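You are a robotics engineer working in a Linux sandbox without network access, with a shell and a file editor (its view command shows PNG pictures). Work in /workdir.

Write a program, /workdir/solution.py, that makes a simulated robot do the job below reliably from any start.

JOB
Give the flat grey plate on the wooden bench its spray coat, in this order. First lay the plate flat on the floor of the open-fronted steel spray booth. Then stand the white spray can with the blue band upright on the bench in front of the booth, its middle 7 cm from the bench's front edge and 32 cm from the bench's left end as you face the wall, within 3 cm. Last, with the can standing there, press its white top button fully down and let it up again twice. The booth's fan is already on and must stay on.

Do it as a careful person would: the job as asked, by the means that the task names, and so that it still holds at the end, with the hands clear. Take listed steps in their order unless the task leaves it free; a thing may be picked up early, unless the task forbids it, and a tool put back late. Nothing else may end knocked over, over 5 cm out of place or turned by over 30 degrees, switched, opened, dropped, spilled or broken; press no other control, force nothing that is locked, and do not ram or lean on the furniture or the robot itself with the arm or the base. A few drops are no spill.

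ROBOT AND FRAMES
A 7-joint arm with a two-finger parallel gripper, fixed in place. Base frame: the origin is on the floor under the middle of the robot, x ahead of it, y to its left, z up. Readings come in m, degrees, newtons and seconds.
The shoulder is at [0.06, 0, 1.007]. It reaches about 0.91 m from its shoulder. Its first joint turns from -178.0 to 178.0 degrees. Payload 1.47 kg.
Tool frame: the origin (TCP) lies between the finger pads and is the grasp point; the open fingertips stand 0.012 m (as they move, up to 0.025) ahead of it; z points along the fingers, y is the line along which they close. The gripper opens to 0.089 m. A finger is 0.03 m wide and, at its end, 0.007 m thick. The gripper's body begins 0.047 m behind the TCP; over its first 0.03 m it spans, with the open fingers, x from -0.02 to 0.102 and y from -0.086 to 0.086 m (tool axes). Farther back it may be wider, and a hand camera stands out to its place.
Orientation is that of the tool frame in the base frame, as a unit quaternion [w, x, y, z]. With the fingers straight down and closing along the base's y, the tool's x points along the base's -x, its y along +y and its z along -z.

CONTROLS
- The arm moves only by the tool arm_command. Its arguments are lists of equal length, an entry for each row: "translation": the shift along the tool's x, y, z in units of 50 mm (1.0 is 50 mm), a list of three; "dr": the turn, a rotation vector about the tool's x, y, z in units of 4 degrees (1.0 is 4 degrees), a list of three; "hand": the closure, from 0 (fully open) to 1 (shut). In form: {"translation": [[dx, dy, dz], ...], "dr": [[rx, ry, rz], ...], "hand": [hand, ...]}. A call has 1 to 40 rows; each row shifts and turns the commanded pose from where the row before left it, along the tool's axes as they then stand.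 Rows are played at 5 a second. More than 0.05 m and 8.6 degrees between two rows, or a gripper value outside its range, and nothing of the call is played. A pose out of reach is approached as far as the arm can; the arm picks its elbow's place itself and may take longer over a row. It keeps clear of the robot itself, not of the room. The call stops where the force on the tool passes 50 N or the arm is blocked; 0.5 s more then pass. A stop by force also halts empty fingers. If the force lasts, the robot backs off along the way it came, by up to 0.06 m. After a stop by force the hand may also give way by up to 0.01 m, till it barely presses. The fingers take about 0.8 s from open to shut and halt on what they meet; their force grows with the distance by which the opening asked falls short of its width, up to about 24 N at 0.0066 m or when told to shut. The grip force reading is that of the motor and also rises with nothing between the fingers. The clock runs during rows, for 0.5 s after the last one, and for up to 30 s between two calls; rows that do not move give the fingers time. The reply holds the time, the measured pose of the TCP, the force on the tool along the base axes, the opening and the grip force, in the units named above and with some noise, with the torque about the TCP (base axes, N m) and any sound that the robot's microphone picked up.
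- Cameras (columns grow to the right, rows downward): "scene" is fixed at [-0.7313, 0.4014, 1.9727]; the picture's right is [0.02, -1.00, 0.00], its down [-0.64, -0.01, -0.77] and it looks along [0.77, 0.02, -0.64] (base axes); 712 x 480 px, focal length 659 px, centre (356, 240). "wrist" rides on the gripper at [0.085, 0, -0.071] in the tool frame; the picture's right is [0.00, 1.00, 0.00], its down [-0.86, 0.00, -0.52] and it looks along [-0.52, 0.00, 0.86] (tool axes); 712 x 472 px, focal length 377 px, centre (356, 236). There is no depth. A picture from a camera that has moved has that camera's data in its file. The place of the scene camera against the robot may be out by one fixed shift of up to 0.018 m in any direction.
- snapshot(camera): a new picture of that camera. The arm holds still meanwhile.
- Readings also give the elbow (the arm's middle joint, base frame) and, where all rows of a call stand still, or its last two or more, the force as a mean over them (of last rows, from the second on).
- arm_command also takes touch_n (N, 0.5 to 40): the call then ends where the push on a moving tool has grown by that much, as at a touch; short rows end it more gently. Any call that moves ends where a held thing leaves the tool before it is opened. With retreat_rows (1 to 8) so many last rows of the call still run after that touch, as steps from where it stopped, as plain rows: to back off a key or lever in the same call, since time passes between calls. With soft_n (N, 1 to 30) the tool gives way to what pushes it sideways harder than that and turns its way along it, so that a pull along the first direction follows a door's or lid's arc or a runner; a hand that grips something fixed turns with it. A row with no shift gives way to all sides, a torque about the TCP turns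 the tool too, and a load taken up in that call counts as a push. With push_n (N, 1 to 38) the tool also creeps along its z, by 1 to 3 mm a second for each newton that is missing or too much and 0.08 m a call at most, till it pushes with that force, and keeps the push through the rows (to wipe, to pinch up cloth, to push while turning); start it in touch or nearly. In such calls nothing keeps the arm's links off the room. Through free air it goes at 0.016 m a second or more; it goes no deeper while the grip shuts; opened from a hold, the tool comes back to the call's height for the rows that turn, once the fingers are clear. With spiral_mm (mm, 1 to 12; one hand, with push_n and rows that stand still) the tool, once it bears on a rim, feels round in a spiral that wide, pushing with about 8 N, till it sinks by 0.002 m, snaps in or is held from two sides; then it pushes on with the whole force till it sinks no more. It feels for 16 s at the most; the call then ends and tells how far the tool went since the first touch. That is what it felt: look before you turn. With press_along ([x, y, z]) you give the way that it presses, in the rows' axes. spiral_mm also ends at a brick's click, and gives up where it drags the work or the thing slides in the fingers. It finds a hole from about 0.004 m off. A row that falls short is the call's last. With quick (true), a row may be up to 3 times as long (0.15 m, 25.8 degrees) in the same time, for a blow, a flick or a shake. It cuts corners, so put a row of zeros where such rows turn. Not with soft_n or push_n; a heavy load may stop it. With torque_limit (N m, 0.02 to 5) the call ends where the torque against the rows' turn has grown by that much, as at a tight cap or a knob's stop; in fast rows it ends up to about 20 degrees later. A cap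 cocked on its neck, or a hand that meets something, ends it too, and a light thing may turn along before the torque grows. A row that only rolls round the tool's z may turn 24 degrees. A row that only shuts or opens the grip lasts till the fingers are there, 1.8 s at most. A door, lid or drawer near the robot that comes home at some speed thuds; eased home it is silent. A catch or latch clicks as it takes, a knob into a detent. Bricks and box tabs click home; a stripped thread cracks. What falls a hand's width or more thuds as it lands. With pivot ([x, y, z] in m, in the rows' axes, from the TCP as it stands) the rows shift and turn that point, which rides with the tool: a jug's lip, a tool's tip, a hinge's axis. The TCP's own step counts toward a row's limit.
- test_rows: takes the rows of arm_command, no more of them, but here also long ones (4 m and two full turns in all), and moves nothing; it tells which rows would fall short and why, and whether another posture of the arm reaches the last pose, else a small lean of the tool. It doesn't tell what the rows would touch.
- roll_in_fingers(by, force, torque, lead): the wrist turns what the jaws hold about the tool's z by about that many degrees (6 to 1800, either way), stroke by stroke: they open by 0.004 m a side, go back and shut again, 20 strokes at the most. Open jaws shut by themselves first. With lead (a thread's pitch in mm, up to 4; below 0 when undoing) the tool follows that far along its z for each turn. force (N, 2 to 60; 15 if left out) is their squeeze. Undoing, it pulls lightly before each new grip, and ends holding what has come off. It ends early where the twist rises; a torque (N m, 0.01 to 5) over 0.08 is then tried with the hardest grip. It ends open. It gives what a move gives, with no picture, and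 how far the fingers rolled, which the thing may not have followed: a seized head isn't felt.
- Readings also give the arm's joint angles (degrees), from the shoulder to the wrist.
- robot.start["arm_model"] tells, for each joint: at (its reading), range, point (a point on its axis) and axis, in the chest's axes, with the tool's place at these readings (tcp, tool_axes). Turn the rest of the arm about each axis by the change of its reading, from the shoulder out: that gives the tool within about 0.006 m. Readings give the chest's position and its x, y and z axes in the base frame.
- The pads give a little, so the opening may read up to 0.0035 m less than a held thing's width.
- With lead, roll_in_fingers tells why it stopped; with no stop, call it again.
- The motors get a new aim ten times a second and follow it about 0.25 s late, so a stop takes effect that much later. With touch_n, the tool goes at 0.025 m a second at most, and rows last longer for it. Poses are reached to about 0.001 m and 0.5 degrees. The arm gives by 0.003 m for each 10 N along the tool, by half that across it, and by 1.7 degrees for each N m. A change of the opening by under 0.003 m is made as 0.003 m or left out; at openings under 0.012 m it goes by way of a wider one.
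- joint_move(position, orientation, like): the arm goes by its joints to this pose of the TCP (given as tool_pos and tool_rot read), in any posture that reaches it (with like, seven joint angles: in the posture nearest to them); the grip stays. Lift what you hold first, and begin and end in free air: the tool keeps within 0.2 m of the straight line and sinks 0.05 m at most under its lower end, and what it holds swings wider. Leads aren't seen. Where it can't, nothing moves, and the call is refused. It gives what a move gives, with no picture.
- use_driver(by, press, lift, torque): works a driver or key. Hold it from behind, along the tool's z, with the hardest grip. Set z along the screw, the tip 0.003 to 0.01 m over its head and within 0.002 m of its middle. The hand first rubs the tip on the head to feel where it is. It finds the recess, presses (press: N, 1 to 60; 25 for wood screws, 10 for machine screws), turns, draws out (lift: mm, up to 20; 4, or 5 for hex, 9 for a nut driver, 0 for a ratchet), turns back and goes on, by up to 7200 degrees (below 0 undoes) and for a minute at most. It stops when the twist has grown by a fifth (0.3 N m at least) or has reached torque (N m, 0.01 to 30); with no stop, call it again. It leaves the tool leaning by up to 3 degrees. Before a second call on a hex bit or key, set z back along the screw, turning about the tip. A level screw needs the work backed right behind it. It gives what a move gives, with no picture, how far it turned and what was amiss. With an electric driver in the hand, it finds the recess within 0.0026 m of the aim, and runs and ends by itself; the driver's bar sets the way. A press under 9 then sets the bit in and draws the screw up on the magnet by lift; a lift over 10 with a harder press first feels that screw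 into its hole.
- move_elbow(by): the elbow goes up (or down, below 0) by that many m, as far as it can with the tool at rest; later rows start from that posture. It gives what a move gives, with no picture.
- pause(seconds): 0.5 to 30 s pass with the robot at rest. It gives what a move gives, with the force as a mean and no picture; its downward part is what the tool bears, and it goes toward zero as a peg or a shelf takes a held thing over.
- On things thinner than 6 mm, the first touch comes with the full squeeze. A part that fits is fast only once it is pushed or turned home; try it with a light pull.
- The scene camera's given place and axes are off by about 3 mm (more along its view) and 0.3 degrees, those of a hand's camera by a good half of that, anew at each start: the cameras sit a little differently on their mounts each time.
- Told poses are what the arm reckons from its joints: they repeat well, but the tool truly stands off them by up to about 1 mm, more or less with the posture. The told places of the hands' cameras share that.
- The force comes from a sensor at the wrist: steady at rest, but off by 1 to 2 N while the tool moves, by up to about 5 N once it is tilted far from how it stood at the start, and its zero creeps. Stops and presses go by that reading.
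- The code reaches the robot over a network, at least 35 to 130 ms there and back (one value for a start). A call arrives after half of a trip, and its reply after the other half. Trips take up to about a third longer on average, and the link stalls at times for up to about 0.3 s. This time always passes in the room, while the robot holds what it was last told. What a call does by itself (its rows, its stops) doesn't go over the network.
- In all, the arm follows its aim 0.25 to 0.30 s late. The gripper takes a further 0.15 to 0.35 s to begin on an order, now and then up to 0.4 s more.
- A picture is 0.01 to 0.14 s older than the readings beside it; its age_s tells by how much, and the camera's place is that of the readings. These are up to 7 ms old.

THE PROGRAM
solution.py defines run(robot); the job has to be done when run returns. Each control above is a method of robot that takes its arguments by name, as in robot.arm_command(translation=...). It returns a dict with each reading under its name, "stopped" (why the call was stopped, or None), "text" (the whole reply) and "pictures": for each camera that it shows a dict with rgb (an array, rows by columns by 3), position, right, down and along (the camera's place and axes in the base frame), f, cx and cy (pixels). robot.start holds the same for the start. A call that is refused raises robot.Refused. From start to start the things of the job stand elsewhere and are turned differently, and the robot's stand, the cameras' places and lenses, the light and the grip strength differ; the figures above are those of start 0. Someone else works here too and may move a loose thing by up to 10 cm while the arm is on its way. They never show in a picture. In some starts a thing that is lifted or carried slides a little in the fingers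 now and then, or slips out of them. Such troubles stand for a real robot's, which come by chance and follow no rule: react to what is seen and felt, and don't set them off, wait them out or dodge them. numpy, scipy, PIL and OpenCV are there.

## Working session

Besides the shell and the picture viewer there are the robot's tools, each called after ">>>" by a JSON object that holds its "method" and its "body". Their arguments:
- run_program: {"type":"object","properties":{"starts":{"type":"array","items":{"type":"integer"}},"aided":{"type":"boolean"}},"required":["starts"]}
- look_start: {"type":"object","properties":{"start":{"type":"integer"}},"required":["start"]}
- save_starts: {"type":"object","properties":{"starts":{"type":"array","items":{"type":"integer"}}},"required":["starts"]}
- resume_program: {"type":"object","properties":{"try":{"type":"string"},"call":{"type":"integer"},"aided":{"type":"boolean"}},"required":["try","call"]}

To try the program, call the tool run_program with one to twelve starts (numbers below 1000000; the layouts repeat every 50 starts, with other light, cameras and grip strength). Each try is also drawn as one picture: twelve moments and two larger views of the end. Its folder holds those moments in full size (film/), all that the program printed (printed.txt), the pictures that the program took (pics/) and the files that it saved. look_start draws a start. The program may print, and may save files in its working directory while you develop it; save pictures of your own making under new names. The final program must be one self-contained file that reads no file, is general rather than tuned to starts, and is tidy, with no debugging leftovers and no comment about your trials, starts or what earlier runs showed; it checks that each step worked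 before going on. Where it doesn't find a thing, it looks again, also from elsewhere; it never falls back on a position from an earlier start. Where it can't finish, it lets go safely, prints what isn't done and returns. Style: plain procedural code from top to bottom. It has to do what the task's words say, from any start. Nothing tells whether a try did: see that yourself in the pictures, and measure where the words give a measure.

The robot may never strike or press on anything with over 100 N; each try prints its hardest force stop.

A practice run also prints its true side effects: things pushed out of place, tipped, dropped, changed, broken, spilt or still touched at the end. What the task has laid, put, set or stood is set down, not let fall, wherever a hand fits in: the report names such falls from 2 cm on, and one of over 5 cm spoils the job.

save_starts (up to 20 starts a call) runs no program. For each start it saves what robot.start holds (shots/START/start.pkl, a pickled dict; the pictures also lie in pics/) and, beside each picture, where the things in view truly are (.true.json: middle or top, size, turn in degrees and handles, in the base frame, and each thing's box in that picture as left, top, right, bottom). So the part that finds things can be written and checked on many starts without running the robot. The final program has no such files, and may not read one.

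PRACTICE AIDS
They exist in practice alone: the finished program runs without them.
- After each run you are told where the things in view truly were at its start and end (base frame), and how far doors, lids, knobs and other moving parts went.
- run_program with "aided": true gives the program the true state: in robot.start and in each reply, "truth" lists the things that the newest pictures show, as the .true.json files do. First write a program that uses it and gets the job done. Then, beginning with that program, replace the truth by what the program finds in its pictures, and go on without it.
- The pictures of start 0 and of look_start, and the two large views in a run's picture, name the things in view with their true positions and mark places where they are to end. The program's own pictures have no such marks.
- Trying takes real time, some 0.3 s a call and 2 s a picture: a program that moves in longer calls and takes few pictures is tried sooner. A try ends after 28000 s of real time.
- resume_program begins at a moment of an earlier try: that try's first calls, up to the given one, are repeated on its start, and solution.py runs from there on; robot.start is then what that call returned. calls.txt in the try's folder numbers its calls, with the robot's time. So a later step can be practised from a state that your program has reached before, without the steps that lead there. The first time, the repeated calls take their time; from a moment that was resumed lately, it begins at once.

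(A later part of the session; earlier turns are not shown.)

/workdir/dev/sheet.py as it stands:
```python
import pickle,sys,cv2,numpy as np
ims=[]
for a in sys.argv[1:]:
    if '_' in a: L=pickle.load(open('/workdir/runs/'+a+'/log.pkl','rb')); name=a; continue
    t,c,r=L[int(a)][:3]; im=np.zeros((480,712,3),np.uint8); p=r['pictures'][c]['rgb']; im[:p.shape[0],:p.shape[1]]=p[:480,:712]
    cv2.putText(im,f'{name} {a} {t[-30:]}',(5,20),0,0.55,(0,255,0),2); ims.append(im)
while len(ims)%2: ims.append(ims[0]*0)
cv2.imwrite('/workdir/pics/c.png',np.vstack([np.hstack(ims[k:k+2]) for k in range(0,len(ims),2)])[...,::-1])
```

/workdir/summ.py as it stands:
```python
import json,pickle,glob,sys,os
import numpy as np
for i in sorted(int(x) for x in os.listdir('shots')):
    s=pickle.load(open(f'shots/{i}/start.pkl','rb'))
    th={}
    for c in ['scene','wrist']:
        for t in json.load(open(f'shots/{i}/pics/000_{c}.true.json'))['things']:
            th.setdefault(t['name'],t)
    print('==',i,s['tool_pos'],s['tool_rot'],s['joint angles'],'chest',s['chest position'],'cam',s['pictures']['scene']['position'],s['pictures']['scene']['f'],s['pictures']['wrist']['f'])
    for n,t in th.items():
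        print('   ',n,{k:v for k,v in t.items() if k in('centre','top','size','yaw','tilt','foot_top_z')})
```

>>> {"method": "run_program", "body": {"starts": [8,19,21,7,1,3,6,9,13,22], "aided": true}}

```text
start 8: the program ran to its end; ended at 269 s after 243 calls; force stops 0; side effects: none; picture: runs/010_start8/film.png
truly, at the start (base frame, m): primed frame badge middle [0.445, -0.497, 0.904], turned 60.0 degrees; spray booth floor top [0.69, 0.25, 0.904], turned -90.0 degrees; blue spray paint can middle [0.445, -0.451, 1.0], turned 150.0 degrees; paint bench top top [0.635, -0.08, 0.9], turned 0.0 degrees; spray can button middle [0.445, -0.451, 1.104], slid to -0.0 (shut 0.0, open 0.004); spray booth fan switch middle [0.499, 0.17, 1.34], turned to 90.0 degrees (shut 0.0, open 90.0)
truly, at the end (base frame, m): primed frame badge middle [0.685, 0.24, 0.908], turned 126.0 degrees; spray booth floor top [0.69, 0.25, 0.904], turned -90.0 degrees; blue spray paint can middle [0.4, 0.25, 0.992], turned 145.0 degrees; paint bench top top [0.635, -0.08, 0.9], turned 0.0 degrees; spray booth fan switch middle [0.499, 0.17, 1.34], turned to 90.0 degrees (shut 0.0, open 90.0); drying cabinet door middle [0.559, -0.437, 1.133], turned to 0.0 degrees (shut 0.0, open 110.0)
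truly, parts that move: spray can button slides from 0 (shut) to 4 (open) mm: -0 at the start, -0 to 4 on the way, -0 at the end; spray booth fan switch turns from 0 (shut) to 90 (open) degrees: 90 at the start, 90 to 90 on the way, 90 at the end; drying cabinet door turns from 0 (shut) to 110 (open) degrees: 0 at the start, 0 to 0 on the way, 0 at the end; drying cabinet start key slides from 0 (shut) to 4 (open) mm: -0 at the start, -0 to -0 on the way, -0 at the end
Done: the plate lies in the booth, the can stands on its spot, and its button was pressed twice.

start 19: the program ran to its end; ended at 279 s after 222 calls; force stops 0; side effects: none; picture: runs/010_start19/film.png
truly, at the start (base frame, m): primed frame badge middle [0.252, 0.298, 0.904], turned -53.0 degrees; spray booth floor top [0.311, 0.594, 0.904], turned -45.0 degrees; blue spray paint can middle [0.294, 0.28, 1.0], turned 37.0 degrees; spray can button middle [0.294, 0.28, 1.104], slid to -0.0 (shut 0.0, open 0.004); spray booth fan switch middle [0.233, 0.402, 1.34], turned to 90.0 degrees (shut 0.0, open 90.0)
truly, at the end (base frame, m): primed frame badge middle [0.252, 0.298, 0.904], turned -53.0 degrees; spray booth floor top [0.311, 0.594, 0.904], turned -45.0 degrees; blue spray paint can middle [0.017, 0.487, 0.992], turned -173.0 degrees; paint bench top top [0.506, 0.322, 0.9], turned 45.0 degrees; spray can button middle [0.017, 0.487, 1.096], slid to -0.0 (shut 0.0, open 0.004); drying cabinet door middle [0.704, 0.015, 1.133], turned to 0.0 degrees (shut 0.0, open 110.0); box of gauze pads middle [0.624, -0.058, 0.952], turned 115.0 degrees; drying cabinet start key middle [0.802, -0.075, 0.94], slid to -0.0 (shut 0.0, open 0.004)
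truly, parts that move: spray can button slides from 0 (shut) to 4 (open) mm: -0 at the start, -0 to -0 on the way, -0 at the end; spray booth fan switch turns from 0 (shut) to 90 (open) degrees: 90 at the start, 90 to 90 on the way, 90 at the end; drying cabinet door turns from 0 (shut) to 110 (open) degrees: 0 at the start, 0 to 0 on the way, 0 at the end; drying cabinet start key slides from 0 (shut) to 4 (open) mm: -0 at the start, -0 to -0 on the way, -0 at the end
Stopped because the plate could not be brought into the booth. Not done: lay the plate in the booth; stand the can on its spot; press the button twice.

start 21: the program ran to its end; ended at 384 s after 319 calls; force stops 0; side effects: none; picture: runs/010_start21/film.png
truly, at the start (base frame, m): primed frame badge middle [0.529, 0.185, 0.904], turned -41.0 degrees; blue spray paint can middle [0.574, 0.176, 1.0], turned 49.0 degrees; paint bench top top [0.576, 0.251, 0.9], turned 45.0 degrees; spray can button middle [0.574, 0.176, 1.104], slid to -0.0 (shut 0.0, open 0.004); spray booth fan switch middle [0.303, 0.331, 1.34], turned to 90.0 degrees (shut 0.0, open 90.0)
truly, at the end (base frame, m): primed frame badge middle [0.385, 0.514, 0.908], turned -107.0 degrees; spray booth floor top [0.382, 0.523, 0.904], turned -45.0 degrees; blue spray paint can middle [0.177, 0.319, 0.992], turned 115.0 degrees; paint bench top top [0.576, 0.251, 0.9], turned 45.0 degrees; spray can button middle [0.177, 0.319, 1.096], slid to -0.0 (shut 0.0, open 0.004); spray booth fan switch middle [0.303, 0.331, 1.34], turned to 90.0 degrees (shut 0.0, open 90.0); drying cabinet door middle [0.775, -0.056, 1.133], turned to 0.0 degrees (shut 0.0, open 110.0)
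truly, parts that move: spray can button slides from 0 (shut) to 4 (open) mm: -0 at the start, -0 to 4 on the way, -0 at the end; spray booth fan switch turns from 0 (shut) to 90 (open) degrees: 90 at the start, 90 to 90 on the way, 90 at the end; drying cabinet door turns from 0 (shut) to 110 (open) degrees: 0 at the start, 0 to 0 on the way, 0 at the end; drying cabinet start key slides from 0 (shut) to 4 (open) mm: -0 at the start, -0 to -0 on the way, -0 at the end
Done: the plate lies in the booth, the can stands on its spot, and its button was pressed twice.

start 7: the program ran to its end; ended at 302 s after 253 calls; force stops 0; side effects: none; picture: runs/010_start7/film.png
truly, at the start (base frame, m): primed frame badge middle [0.682, -0.061, 0.904], turned 68.0 degrees; spray booth floor top [0.382, 0.594, 0.904], turned -45.0 degrees; blue spray paint can middle [0.676, -0.015, 1.0], turned 158.0 degrees; paint bench top top [0.576, 0.322, 0.9], turned 45.0 degrees; spray can button middle [0.675, -0.015, 1.104], slid to -0.0 (shut 0.0, open 0.004)
truly, at the end (base frame, m): primed frame badge middle [0.384, 0.585, 0.908], turned 91.0 degrees; spray booth floor top [0.382, 0.594, 0.904], turned -45.0 degrees; blue spray paint can middle [0.177, 0.39, 0.992], turned -122.0 degrees; paint bench top top [0.576, 0.322, 0.9], turned 45.0 degrees; spray can button middle [0.177, 0.39, 1.096], slid to -0.0 (shut 0.0, open 0.004); spray booth fan switch middle [0.303, 0.402, 1.34], turned to 90.0 degrees (shut 0.0, open 90.0); drying cabinet door middle [0.775, 0.015, 1.133], turned to 0.0 degrees (shut 0.0, open 110.0)
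truly, parts that move: spray can button slides from 0 (shut) to 4 (open) mm: -0 at the start, -0 to 4 on the way, -0 at the end; drying cabinet door turns from 0 (shut) to 110 (open) degrees: 0 at the start, 0 to 0 on the way, 0 at the end; drying cabinet start key slides from 0 (shut) to 4 (open) mm: -0 at the start, -0 to -0 on the way, -0 at the end; spray booth fan switch turns from 0 (shut) to 90 (open) degrees: 90 at the start, 90 to 90 on the way, 90 at the end
Done: the plate lies in the booth, the can stands on its spot, and its button was pressed twice.

start 1: the program ran to its end; ended at 295 s after 256 calls; force stops 0; side effects: none; picture: runs/010_start1/film.png
truly, at the start (base frame, m): primed frame badge middle [0.521, 0.102, 0.904], turned -144.0 degrees; spray booth floor top [0.276, 0.629, 0.904], turned -45.0 degrees; blue spray paint can middle [0.502, 0.06, 1.0], turned -54.0 degrees; paint bench top top [0.47, 0.357, 0.9], turned 45.0 degrees; spray can button middle [0.502, 0.06, 1.104], slid to -0.0 (shut 0.0, open 0.004); spray booth fan switch middle [0.197, 0.438, 1.34], turned to 90.0 degrees (shut 0.0, open 90.0)
truly, at the end (base frame, m): primed frame badge middle [0.281, 0.62, 0.908], turned 176.0 degrees; spray booth floor top [0.276, 0.629, 0.904], turned -45.0 degrees; blue spray paint can middle [0.07, 0.427, 0.992], turned 27.0 degrees; paint bench top top [0.47, 0.357, 0.9], turned 45.0 degrees; spray can button middle [0.07, 0.427, 1.096], slid to -0.0 (shut 0.0, open 0.004); drying cabinet door middle [0.669, 0.051, 1.133], turned to 0.0 degrees (shut 0.0, open 110.0); box of gauze pads middle [0.6, -0.035, 0.952], turned 115.0 degrees
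truly, parts that move: spray can button slides from 0 (shut) to 4 (open) mm: -0 at the start, -0 to 4 on the way, -0 at the end; spray booth fan switch turns from 0 (shut) to 90 (open) degrees: 90 at the start, 90 to 90 on the way, 90 at the end; drying cabinet door turns from 0 (shut) to 110 (open) degrees: 0 at the start, 0 to 0 on the way, 0 at the end; drying cabinet start key slides from 0 (shut) to 4 (open) mm: -0 at the start, -0 to -0 on the way, -0 at the end
Done: the plate lies in the booth, the can stands on its spot, and its button was pressed twice.

start 3: the program ran to its end; ended at 283 s after 257 calls; force stops 0; side effects: none; picture: runs/010_start3/film.png
truly, at the start (base frame, m): primed frame badge middle [0.543, 0.078, 0.904], turned -140.0 degrees; spray booth floor top [0.311, 0.594, 0.904], turned -45.0 degrees; blue spray paint can middle [0.527, 0.034, 1.0], turned -50.0 degrees; paint bench top top [0.506, 0.322, 0.9], turned 45.0 degrees; spray can button middle [0.527, 0.034, 1.104], slid to -0.0 (shut 0.0, open 0.004); spray booth fan switch middle [0.233, 0.402, 1.34], turned to 90.0 degrees (shut 0.0, open 90.0)
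truly, at the end (base frame, m): primed frame badge middle [0.319, 0.583, 0.908], turned -174.0 degrees; spray booth floor top [0.311, 0.594, 0.904], turned -45.0 degrees; blue spray paint can middle [0.106, 0.389, 0.992], turned 13.0 degrees; paint bench top top [0.506, 0.322, 0.9], turned 45.0 degrees; spray can button middle [0.106, 0.389, 1.096], slid to -0.0 (shut 0.0, open 0.004); spray booth fan switch middle [0.233, 0.402, 1.34], turned to 90.0 degrees (shut 0.0, open 90.0); drying cabinet door middle [0.704, 0.015, 1.133], turned to 0.0 degrees (shut 0.0, open 110.0)
truly, parts that move: spray can button slides from 0 (shut) to 4 (open) mm: -0 at the start, -0 to 4 on the way, -0 at the end; spray booth fan switch turns from 0 (shut) to 90 (open) degrees: 90 at the start, 90 to 90 on the way, 90 at the end; drying cabinet door turns from 0 (shut) to 110 (open) degrees: 0 at the start, 0 to 0 on the way, 0 at the end; drying cabinet start key slides from 0 (shut) to 4 (open) mm: -0 at the start, -0 to -0 on the way, -0 at the end
Done: the plate lies in the booth, the can stands on its spot, and its button was pressed twice.

start 6: the program ran to its end; ended at 267 s after 228 calls; force stops 0; side effects: none; picture: runs/010_start6/film.png
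truly, at the start (base frame, m): primed frame badge middle [0.402, -0.135, 0.904], turned 19.0 degrees; spray booth floor top [0.64, 0.25, 0.904], turned -90.0 degrees; blue spray paint can middle [0.432, -0.1, 1.0], turned 109.0 degrees; paint bench top top [0.585, -0.08, 0.9], turned 0.0 degrees; spray can button middle [0.432, -0.1, 1.104], slid to -0.0 (shut 0.0, open 0.004); spray booth fan switch middle [0.449, 0.17, 1.34], turned to 90.0 degrees (shut 0.0, open 90.0); drying cabinet door middle [0.509, -0.437, 1.133], turned to 0.0 degrees (shut 0.0, open 110.0)
truly, at the end (base frame, m): primed frame badge middle [0.634, 0.241, 0.908], turned 127.0 degrees; spray booth floor top [0.64, 0.25, 0.904], turned -90.0 degrees; blue spray paint can middle [0.351, 0.25, 0.992], turned 60.0 degrees; paint bench top top [0.585, -0.08, 0.9], turned 0.0 degrees; spray can button middle [0.351, 0.25, 1.096], slid to -0.0 (shut 0.0, open 0.004); spray booth fan switch middle [0.449, 0.17, 1.34], turned to 90.0 degrees (shut 0.0, open 90.0); drying cabinet door middle [0.509, -0.437, 1.133], turned to 0.0 degrees (shut 0.0, open 110.0)
truly, parts that move: spray can button slides from 0 (shut) to 4 (open) mm: -0 at the start, -0 to 4 on the way, -0 at the end; spray booth fan switch turns from 0 (shut) to 90 (open) degrees: 90 at the start, 90 to 90 on the way, 90 at the end; drying cabinet door turns from 0 (shut) to 110 (open) degrees: 0 at the start, 0 to 0 on the way, 0 at the end; drying cabinet start key slides from 0 (shut) to 4 (open) mm: -0 at the start, -0 to -0 on the way, -0 at the end
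Done: the plate lies in the booth, the can stands on its spot, and its button was pressed twice.

start 9: the program ran to its end; ended at 378 s after 321 calls; force stops 0; side effects: none; picture: runs/010_start9/film.png
truly, at the start (base frame, m): primed frame badge middle [0.06, -0.433, 0.904], turned -160.0 degrees; spray booth floor top [0.629, -0.276, 0.904], turned -135.0 degrees; blue spray paint can middle [0.031, -0.469, 1.0], turned -70.0 degrees; paint bench top top [0.357, -0.47, 0.9], turned -45.0 degrees; spray can button middle [0.031, -0.469, 1.104], slid to -0.0 (shut 0.0, open 0.004); spray booth fan switch middle [0.438, -0.197, 1.34], turned to 90.0 degrees (shut 0.0, open 90.0)
truly, at the end (base frame, m): blue spray paint can middle [0.432, -0.071, 0.992], turned -40.0 degrees; paint bench top top [0.357, -0.47, 0.9], turned -45.0 degrees; spray booth fan switch middle [0.438, -0.197, 1.34], turned to 90.0 degrees (shut 0.0, open 90.0); drying cabinet door middle [0.051, -0.669, 1.133], turned to 0.0 degrees (shut 0.0, open 110.0)
truly, parts that move: spray can button slides from 0 (shut) to 4 (open) mm: -0 at the start, -0 to 4 on the way, -0 at the end; spray booth fan switch turns from 0 (shut) to 90 (open) degrees: 90 at the start, 90 to 90 on the way, 90 at the end; drying cabinet door turns from 0 (shut) to 110 (open) degrees: 0 at the start, 0 to 0 on the way, 0 at the end; drying cabinet start key slides from 0 (shut) to 4 (open) mm: -0 at the start, -0 to -0 on the way, -0 at the end
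Done: the plate lies in the booth, the can stands on its spot, and its button was pressed twice.

start 13: the program ran to its end; ended at 315 s after 267 calls; force stops 0; side effects: none; picture: runs/010_start13/film.png
truly, at the start (base frame, m): primed frame badge middle [0.486, 0.134, 0.904], turned -166.0 degrees; spray booth floor top [0.311, 0.594, 0.904], turned -45.0 degrees; blue spray paint can middle [0.453, 0.103, 1.0], turned -76.0 degrees; spray can button middle [0.453, 0.103, 1.104], slid to -0.0 (shut 0.0, open 0.004); spray booth fan switch middle [0.233, 0.402, 1.34], turned to 90.0 degrees (shut 0.0, open 90.0)
truly, at the end (base frame, m): primed frame badge middle [0.314, 0.585, 0.908], turned -173.0 degrees; spray booth floor top [0.311, 0.594, 0.904], turned -45.0 degrees; blue spray paint can middle [0.105, 0.391, 0.992], turned 4.0 degrees; paint bench top top [0.506, 0.322, 0.9], turned 45.0 degrees; spray can button middle [0.105, 0.391, 1.096], slid to -0.0 (shut 0.0, open 0.004); spray booth fan switch middle [0.233, 0.402, 1.34], turned to 90.0 degrees (shut 0.0, open 90.0); drying cabinet door middle [0.704, 0.015, 1.133], turned to 0.0 degrees (shut 0.0, open 110.0)
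truly, parts that move: spray can button slides from 0 (shut) to 4 (open) mm: -0 at the start, -0 to 4 on the way, -0 at the end; spray booth fan switch turns from 0 (shut) to 90 (open) degrees: 90 at the start, 90 to 90 on the way, 90 at the end; drying cabinet door turns from 0 (shut) to 110 (open) degrees: 0 at the start, 0 to 0 on the way, 0 at the end; drying cabinet start key slides from 0 (shut) to 4 (open) mm: -0 at the start, -0 to -0 on the way, -0 at the end
Done: the plate lies in the booth, the can stands on its spot, and its button was pressed twice.

start 22: the program ran to its end; ended at 269 s after 230 calls; force stops 0; side effects: none; picture: runs/010_start22/film.png
truly, at the start (base frame, m): primed frame badge middle [0.483, 0.313, 0.904], turned 124.0 degrees; spray booth floor top [0.311, 0.665, 0.904], turned -45.0 degrees; blue spray paint can middle [0.442, 0.334, 1.0], turned -146.0 degrees; paint bench top top [0.506, 0.392, 0.9], turned 45.0 degrees; spray can button middle [0.442, 0.334, 1.104], slid to -0.0 (shut 0.0, open 0.004); spray booth fan switch middle [0.233, 0.473, 1.34], turned to 90.0 degrees (shut 0.0, open 90.0)
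truly, at the end (base frame, m): primed frame badge middle [0.316, 0.654, 0.908], turned 84.0 degrees; blue spray paint can middle [0.107, 0.461, 0.992], turned -119.0 degrees; paint bench top top [0.506, 0.392, 0.9], turned 45.0 degrees; spray booth fan switch middle [0.233, 0.473, 1.34], turned to 90.0 degrees (shut 0.0, open 90.0); drying cabinet door middle [0.704, 0.086, 1.133], turned to 0.0 degrees (shut 0.0, open 110.0)
truly, parts that move: spray can button slides from 0 (shut) to 4 (open) mm: -0 at the start, -0 to 4 on the way, -0 at the end; spray booth fan switch turns from 0 (shut) to 90 (open) degrees: 90 at the start, 90 to 90 on the way, 90 at the end; drying cabinet door turns from 0 (shut) to 110 (open) degrees: 0 at the start, 0 to 0 on the way, 0 at the end; drying cabinet start key slides from 0 (shut) to 4 (open) mm: -0 at the start, -0 to -0 on the way, -0 at the end
Done: the plate lies in the booth, the can stands on its spot, and its button was pressed twice.
```

```bash
cd /workdir/dev; python summ.py 010; sed -n '/take_stock/,$p' ../runs/010_start19/log.txt | grep -v "survey>travel" | cut -c1-230 | head -70
```

```text
010_start1 Done t294.7 pics 25 ref 0 flip 0 carryF 0 liftF 0 lifts 3 canF 0 plF 0 btn 2/0 noroute 0 seeksurv 0 reach 0 minc 0.020 | [0.869 0.162] [1.02  0.119] -> [0.331 0.357 0.008] [0.319 0.071 0.092]
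010_start3 Done t282.6 pics 25 ref 0 flip 0 carryF 0 liftF 0 lifts 3 canF 0 plF 0 btn 2/0 noroute 0 seeksurv 0 reach 0 minc 0.025 | [0.849 0.161] [1.087 0.122] -> [0.331 0.356 0.008] [0.319 0.069 0.092]
010_start6 Done t267.1 pics 25 ref 0 flip 0 carryF 0 liftF 0 lifts 3 canF 0 plF 0 btn 2/0 noroute 0 seeksurv 0 reach 0 minc 0.024 | [0.707 0.125] [1.056 0.123] -> [0.328 0.352 0.008] [0.321 0.069 0.092]
010_start7 Done t302.0 pics 27 ref 0 flip 0 carryF 1 liftF 0 lifts 4 canF 0 plF 0 btn 2/0 noroute 0 seeksurv 1 reach 0 minc 0.021 | [1.002 0.117] [1.121 0.12 ] -> [0.329 0.355 0.008] [0.32  0.071 0.092]
010_start8 Done t269.3 pics 25 ref 0 flip 0 carryF 0 liftF 0 lifts 3 canF 0 plF 0 btn 2/0 noroute 0 seeksurv 0 reach 0 minc 0.017 | [1.07  0.116] [1.243 0.121] -> [0.33  0.355 0.008] [0.32  0.07  0.092]
010_start9 Done t377.6 pics 37 ref 0 flip 0 carryF 3 liftF 0 lifts 7 canF 0 plF 1 btn 2/0 noroute 0 seeksurv 0 reach 0 minc 0.012 | [0.831 0.065] [1.162 0.158] -> [0.333 0.355 0.008] [0.317 0.073 0.092]
010_start13 Done t315.0 pics 35 ref 0 flip 0 carryF 4 liftF 0 lifts 8 canF 0 plF 0 btn 2/0 noroute 0 seeksurv 1 reach 0 minc 0.023 | [0.773 0.163] [1.113 0.12 ] -> [0.331 0.356 0.008] [0.321 0.071 0.092]
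010_start19 Stopped because the plate could not be brought into the boot t279.2 pics 57 ref 0 flip 0 carryF 0 liftF 0 lifts 1 canF 0 plF 10 btn 0/0 noroute 0 seeksurv 21 reach 0 minc 0.024 | [0.485 0.112] [1.003 0.12 ] -> [0.489 0.109 0.004] [0.189 0.076 0.092]
010_start21 Done t383.7 pics 47 ref 0 flip 0 carryF 6 liftF 1 lifts 11 canF 0 plF 1 btn 2/0 noroute 0 seeksurv 0 reach 0 minc 0.012 | [0.662 0.226] [1.09 0.12] -> [0.33  0.355 0.008] [0.321 0.07  0.092]
010_start22 Done t268.9 pics 26 ref 0 flip 0 carryF 0 liftF 0 lifts 3 canF 0 plF 0 btn 2/0 noroute 0 seeksurv 0 reach 0 minc 0.017 | [0.693 0.235] [1.05 0.12] -> [0.33  0.355 0.008] [0.319 0.07  0.092]
#84 PIC 12 wrist take_stock>survey>look | prime [0.489 0.109 0.004] yaw -8 tilt 0 | blue  [0.189 0.076 0.092] yaw 52 tilt 0 btn -0.0
   plan_route (0.2s) -> (22, array([ 0.685,  0.1  ,  0.3  , 90.   , 42.   ]))
#93 PIC 13 wrist take_stock>survey>look | prime [0.489 0.109 0.004] yaw -8 tilt 0 | blue  [0.189 0.076 0.092] yaw 52 tilt 0 btn -0.0 | box o [1.003 0.12  0.052] yaw -20 tilt 0
   plan_route (0.2s) -> (11, array([ 0.88, -0.01,  0.3 , 90.  , 42.  ]))
#96 PIC 14 wrist take_stock>survey>look | prime [0.489 0.109 0.004] yaw -8 tilt 0 | blue  [0.189 0.076 0.092] yaw 52 tilt 0 btn -0.0 | box o [1.003 0.12  0.052] yaw -20 tilt 0
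   plan_route (0.2s) -> (11, array([ 1.1 ,  0.01,  0.3 , 90.  , 42.  ]))
#99 PIC 15 wrist take_stock>survey>look | prime [0.489 0.109 0.004] yaw -8 tilt 0 | blue  [0.189 0.076 0.092] yaw 52 tilt 0 btn -0.0 | box o [1.003 0.12  0.052] yaw -20 tilt 0
   can_fits (0.2s) -> ['[ 0.189   0.0761 -0.0019] 0.86 144', '[ 0.189   0.0761 -0.0022] 0.85 144']
   can_fits (0.1s) -> []
   can_fits (0.1s) -> []
   can_fits (0.1s) -> []
   plate_fits (0.4s) -> []
   plate_fits (0.4s) -> []
   plate_fits (0.4s) -> []
   plate_fits (0.4s) -> ['[ 1.0529 -0.0409  0.0012  1.2641] 0.67 86']
   find_clutter (0.0s) -> (16, array([0.484, 0.1  , 0.   ]), array([1.024, 0.148, 0.099]))
   plan_route (0.3s) -> (17, array([ 1.0529, -0.0409,  0.1442,  1.2641, 10.    ]))
#100 joint reach_plate>travel>hop>move_joints t113.2 [ 1.0837 -0.0074  0.2445 55.3235 16.8604] J[  0   8 -28  82  14  76 -39] F[-1.2, -0.6, -0.1] M[0.07, -0.19, 0.01] g0.0887/0.0 c0.075   
#101 joint reach_plate>travel>hop>move_joints t114.8 [ 1.0619 -0.0306  0.175  17.7807 11.138 ] J[ 36   5 -61  99   4  67   1] F[-0.6, -0.4, 0.3] M[0.07, -0.09, 0.02] g0.0887/0.1 c0.123   
#102 joint reach_plate>travel>hop>move_joints t115.9 [ 1.0526 -0.0411  0.1438  1.2828  9.9248] J[ 49   6 -73 104   2  64  18] F[-0.8, -0.3, 0.2] M[0.05, -0.11, 0.02] g0.0887/0.0 c0.124   
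#103 PIC 16 wrist lay_plate>reach_plate>look | prime [0.489 0.109 0.004] yaw -8 tilt 0 | blue  [0.189 0.076 0.092] yaw 52 tilt 0 btn -0.0 | box o [1.003 0.12  0.052] yaw -20 tilt 0
   plate_fits (0.3s) -> []
#104 arm_c lay_plate>reach_plate>play t117.3 [ 1.0526 -0.0406  0.1452  1.3923 10.0344] J[ 49   6 -73 104   2  64  18] F[-0.8, -0.4, 0.3] M[0.06, -0.11, 0.02] g0.0887/0.1 c0.124   
#105 PIC 17 wrist lay_plate>reach_plate>seek>look | prime [0.489 0.109 0.004] yaw -8 tilt 0 | blue  [0.189 0.076 0.092] yaw 52 tilt 0 btn -0.0 | box o [1.003 0.12  0.052] yaw -20 tilt 0
   plate_fits (0.3s) -> []
   plan_route (0.2s) -> (18, array([ 1.0529, -0.1309,  0.3   , 90.    , 42.    ]))
#109 PIC 18 wrist reach_plate>seek>survey>look | prime [0.489 0.109 0.004] yaw -8 tilt 0 | blue  [0.189 0.076 0.092] yaw 52 tilt 0 btn -0.0 | box o [1.003 0.12  0.052] yaw -20 tilt 0
   plate_fits (0.5s) -> []
   plan_route (0.2s) -> (7, array([ 1.1 ,  0.01,  0.3 , 90.  , 42.  ]))
#111 PIC 19 wrist reach_plate>seek>survey>look | prime [0.489 0.109 0.004] yaw -8 tilt 0 | blue  [0.189 0.076 0.092] yaw 52 tilt 0 btn -0.0 | box o [1.003 0.12  0.052] yaw -20 tilt 0
   plate_fits (0.5s) -> ['[ 1.0527 -0.041   0.001   1.4408] 0.63 86', '[ 1.0529 -0.0411  0.0019  1.466 ] 0.67 86']
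   reach_plate (3.1s) -> None
   plan_route (0.3s) -> (17, array([ 1.0529, -0.0411,  0.1442,  1.466 , 10.    ]))
#112 joint reach_plate>travel>hop>move_joints t129.0 [ 1.0807 -0.0155  0.2332 54.8543 31.3255] J[ -8  -3 -19 103  21  55 -45] F[-2.1, -0.9, 0.5] M[0.1, -0.25, 0.02] g0.0887/0.0 c0.107   
#113 joint reach_plate>travel>hop>move_joints t130.8 [ 1.0609 -0.0344  0.1702 17.8872 16.787 ] J[ -7  -2 -14 107  -2  57   6] F[-0.9, -0.7, 0.5] M[0.11, -0.1, 0.04] g0.0887/0.1 c0.130   
#114 joint reach_plate>travel>hop>move_joints t132.1 [ 1.0528 -0.0419  0.1443  1.5114 10.1018] J[ -7   1 -14 104  -3  64  22] F[-0.3, -0.6, 0.0] M[0.08, -0.06, 0.03] g0.0887/0.1 c0.125   
#115 PIC 20 wrist lay_plate>reach_plate>look | prime [0.489 0.109 0.004] yaw -8 tilt 0 | blue  [0.189 0.076 0.092] yaw 52 tilt 0 btn -0.0 | box o [1.003 0.12  0.052] yaw -20 tilt 0
   plate_fits (0.3s) -> []
#116 arm_c lay_plate>reach_plate>play t133.5 [ 1.0527 -0.0419  0.1443  1.6652  9.9481] J[ -7   1 -14 104  -3  64  22] F[-0.3, -0.4, 0.2] M[0.07, -0.06, 0.01] g0.0887/0.2 c0.125   
#117 PIC 21 wrist lay_plate>reach_plate>seek>look | prime [0.489 0.109 0.004] yaw -8 tilt 0 | blue  [0.189 0.076 0.092] yaw 52 tilt 0 btn -0.0 | box o [1.003 0.12  0.052] yaw -20 tilt 0
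   plate_fits (0.3s) -> []
   plan_route (0.2s) -> (17, array([ 1.0529, -0.1311,  0.3   , 90.    , 42.    ]))
#121 PIC 22 wrist reach_plate>seek>survey>look | prime [0.489 0.109 0.004] yaw -8 tilt 0 | blue  [0.189 0.076 0.092] yaw 52 tilt 0 btn -0.0 | box o [1.003 0.12  0.052] yaw -20 tilt 0
   plate_fits (0.5s) -> []
   plan_route (0.2s) -> (7, array([ 1.1 ,  0.01,  0.3 , 90.  , 42.  ]))
#123 PIC 23 wrist reach_plate>seek>survey>look | prime [0.489 0.109 0.004] yaw -8 tilt 0 | blue  [0.189 0.076 0.092] yaw 52 tilt 0 btn -0.0 | box o [1.003 0.12  0.052] yaw -20 tilt 0
   plate_fits (0.5s) -> ['[ 1.0525 -0.041   0.0015  1.2526] 0.64 86', '[ 1.0528 -0.0412  0.0038  0.8853] 0.63 86']
   reach_plate (3.1s) -> None
   plan_route (0.3s) -> (18, array([ 1.0525, -0.041 ,  0.1442,  1.2526, 10.    ]))
#124 joint reach_plate>travel>hop>move_joints t145.6 [ 1.0788 -0.0121  0.2496 52.4834 29.496 ] J[-34  -2   6  99  19  59 -41] F[-2.3, -0.9, 0.4] M[0.1, -0.29, 0.03] g0.0887/0.0 c0.106   
#125 joint reach_plate>travel>hop>move_joints t148.1 [ 1.0622 -0.0319  0.1831 19.6513 17.2109] J[-32  -1  10 105   0  59   3] F[-0.9, -0.7, 0.3] M[0.1, -0.13, 0.04] g0.0887/0.0 c0.126   
#126 joint reach_plate>travel>hop>move_joints t150.4 [ 1.0525 -0.0406  0.1445  1.2532  9.9975] J[-68   2  47 104  -6  64  25] F[-0.6, -0.4, 0.0] M[0.05, -0.1, 0.02] g0.0887/0.2 c0.124   
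#127 PIC 24 wrist lay_plate>reach_plate>look | prime [0.489 0.109 0.004] yaw -8 tilt 0 | blue  [0.189 0.076 0.092] yaw 52 tilt 0 btn -0.0 | box o [1.003 0.12  0.052] yaw -20 tilt 0
   plate_fits (0.4s) -> []
#128 arm_c lay_plate>reach_plate>play t151.9 [ 1.0525 -0.0406  0.1445  1.2532  9.9975] J[-68   2  47 104  -6  64  25] F[-0.6, -0.4, 0.2] M[0.06, -0.1, 0.01] g0.0887/0.2 c0.124   
#129 PIC 25 wrist lay_plate>reach_plate>seek>look | prime [0.489 0.109 0.004] yaw -8 tilt 0 | blue  [0.189 0.076 0.092] yaw 52 tilt 0 btn -0.0 | box o [1.003 0.12  0.052] yaw -20 tilt 0
   plate_fits (0.3s) -> []
   plan_route (0.3s) -> (18, array([ 1.0525, -0.131 ,  0.3   , 90.    , 42.    ]))
#133 PIC 26 wrist reach_plate>seek>survey>look | prime [0.489 0.109 0.004] yaw -8 tilt 0 | blue  [0.189 0.076 0.092] yaw 52 tilt 0 btn -0.0 | box o [1.003 0.12  0.052] yaw -20 tilt 0
   plate_fits (0.5s) -> []
   plan_route (0.2s) -> (7, array([ 1.1 ,  0.01,  0.3 , 90.  , 42.  ]))
#135 PIC 27 wrist reach_plate>seek>survey>look | prime [0.489 0.109 0.004] yaw -8 tilt 0 | blue  [0.189 0.076 0.092] yaw 52 tilt 0 btn -0.0 | box o [1.003 0.12  0.052] yaw -20 tilt 0
   plate_fits (0.5s) -> ['[ 1.0534 -0.041   0.0006  1.2959] 0.64 86', '[ 1.0534 -0.0411  0.0007  1.2054] 0.66 86']
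   reach_plate (3.3s) -> None
   plan_route (0.3s) -> (18, array([ 1.0534, -0.0411,  0.142 ,  1.2054,  0.    ]))
#136 joint reach_plate>travel>hop>move_joints t162.8 [ 1.0791 -0.0142  0.234  58.5033 26.5617] J[-34   0   6  97  19  63 -47] F[-1.8, -0.8, 0.5] M[0.07, -0.23, -0.01] g0.0887/0.0 c0.097   
#137 joint reach_plate>travel>hop>move_joints t164.5 [ 1.0621 -0.0321  0.1748 22.5339  9.7232] J[-29   3   7  97   0  69   0] F[-0.6, 0.0, 0.1] M[-0.01, -0.09, 0.01] g0.0887/0.1 c0.117   
#138 joint reach_plate>travel>hop>move_joints t165.7 [ 1.0532 -0.0415  0.1414  1.1001  0.0428] J[-21   9  -1  93   0  77  20] F[-0.3, 0.2, 0.0] M[-0.03, -0.05, 0.02] g0.0887/0.1 c0.119   
#139 PIC 28 wrist lay_plate>reach_plate>look | prime [0.489 0.109 0.004] yaw -8 tilt 0 | blue  [0.189 0.076 0.092] yaw 52 tilt 0 btn -0.0 | box o [1.003 0.12  0.052] yaw -20 tilt 0
   plate_fits (0.4s) -> []
```

```bash
cd /workdir/dev; python sheet.py 010_start19 12 13 15 16 010_start7 12 13; grep -v "^#[0-9]* \(joint\|arm_c\|pause\)" ../runs/010_start7/log.txt | cut -c1-200 | sed -n '14,40p'
```

```text
   can_fits (0.2s) -> []
   can_fits (0.1s) -> []
   can_fits (0.1s) -> ['[0.9584 0.1371 0.0076] 0.83 145']
   can_fits (0.2s) -> ['[0.9575 0.1362 0.0072] 0.86 145']
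   find_clutter (0.0s) -> (8, array([1.084, 0.1  , 0.   ]), array([1.156, 0.142, 0.099]))
   plan_route (0.2s) -> (10, array([ 0.9354,  0.0607,  0.2516, 73.6742, 35.    ]))
#22 PIC 6 wrist park_can>move_can>reach_can>look | prime [0.996 0.109 0.004] yaw -67 tilt 0 | blue  [0.959 0.137 0.1  ] yaw 23 tilt 0 btn -0.0 | box o [1.121 0.12  0.052] yaw -20 tilt 0
   can_fits (0.2s) -> ['[0.9587 0.1362 0.0078] 0.91 103', '[0.9587 0.1362 0.0077] 0.92 103']
#24 PIC 7 wrist park_can>move_can>reach_can>look | prime [0.996 0.109 0.004] yaw -67 tilt 0 | blue  [0.959 0.137 0.1  ] yaw 23 tilt 0 btn -0.0 | box o [1.121 0.12  0.052] yaw -20 tilt 0
   can_fits (0.1s) -> ['[0.9586 0.1362 0.0069] 0.91 108', '[0.9586 0.1362 0.007 ] 0.91 108']
   reach_can (0.6s) -> True
   lift (0.0s) -> True
   plan_route (0.4s) -> (50, array([  0.0928,   0.0808,   0.1563, 123.6293,  34.5309]))
   carry (0.1s) -> False
   lift (0.0s) -> True
   plan_route (0.5s) -> (27, array([  0.0946,   0.0827,   0.1664, 153.6293,  34.473 ]))
   carry (0.1s) -> True
#84 PIC 8 wrist park_can>move_can>set_down>look | prime [0.996 0.109 0.004] yaw -67 tilt 0 | blue  [0.088 0.086 0.099] yaw -72 tilt 1 btn -0.0
#88 PIC 9 wrist park_can>move_can>seek>look | prime [0.996 0.109 0.004] yaw -67 tilt 0 | blue  [0.088 0.086 0.092] yaw -72 tilt 0 btn -0.0
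   can_fits (0.2s) -> ['[0.088  0.0852 0.0006] 0.88 105', '[0.088  0.0852 0.0005] 0.90 105']
   plan_route (0.2s) -> (11, array([  0.2904,   0.0414,   0.3   , 105.    ,  42.    ]))
#91 PIC 10 wrist take_stock>survey>look | prime [0.996 0.109 0.004] yaw -67 tilt 0 | blue  [0.088 0.086 0.092] yaw -72 tilt 0 btn -0.0
   plan_route (0.2s) -> (21, array([ 0.685,  0.1  ,  0.3  , 90.   , 42.   ]))
#95 PIC 11 wrist take_stock>survey>look | prime [0.996 0.109 0.004] yaw -67 tilt 0 | blue  [0.088 0.086 0.092] yaw -72 tilt 0 btn -0.0
   plan_route (0.2s) -> (11, array([ 0.88, -0.01,  0.3 , 90.  , 42.  ]))
#98 PIC 12 wrist take_stock>survey>look | prime [0.996 0.109 0.004] yaw -67 tilt 0 | blue  [0.088 0.086 0.092] yaw -72 tilt 0 btn -0.0 | box o [1.121 0.12  0.052] yaw -20 tilt 0
   plan_route (0.2s) -> (11, array([ 1.0767,  0.0131,  0.3   , 75.    , 42.    ]))
```

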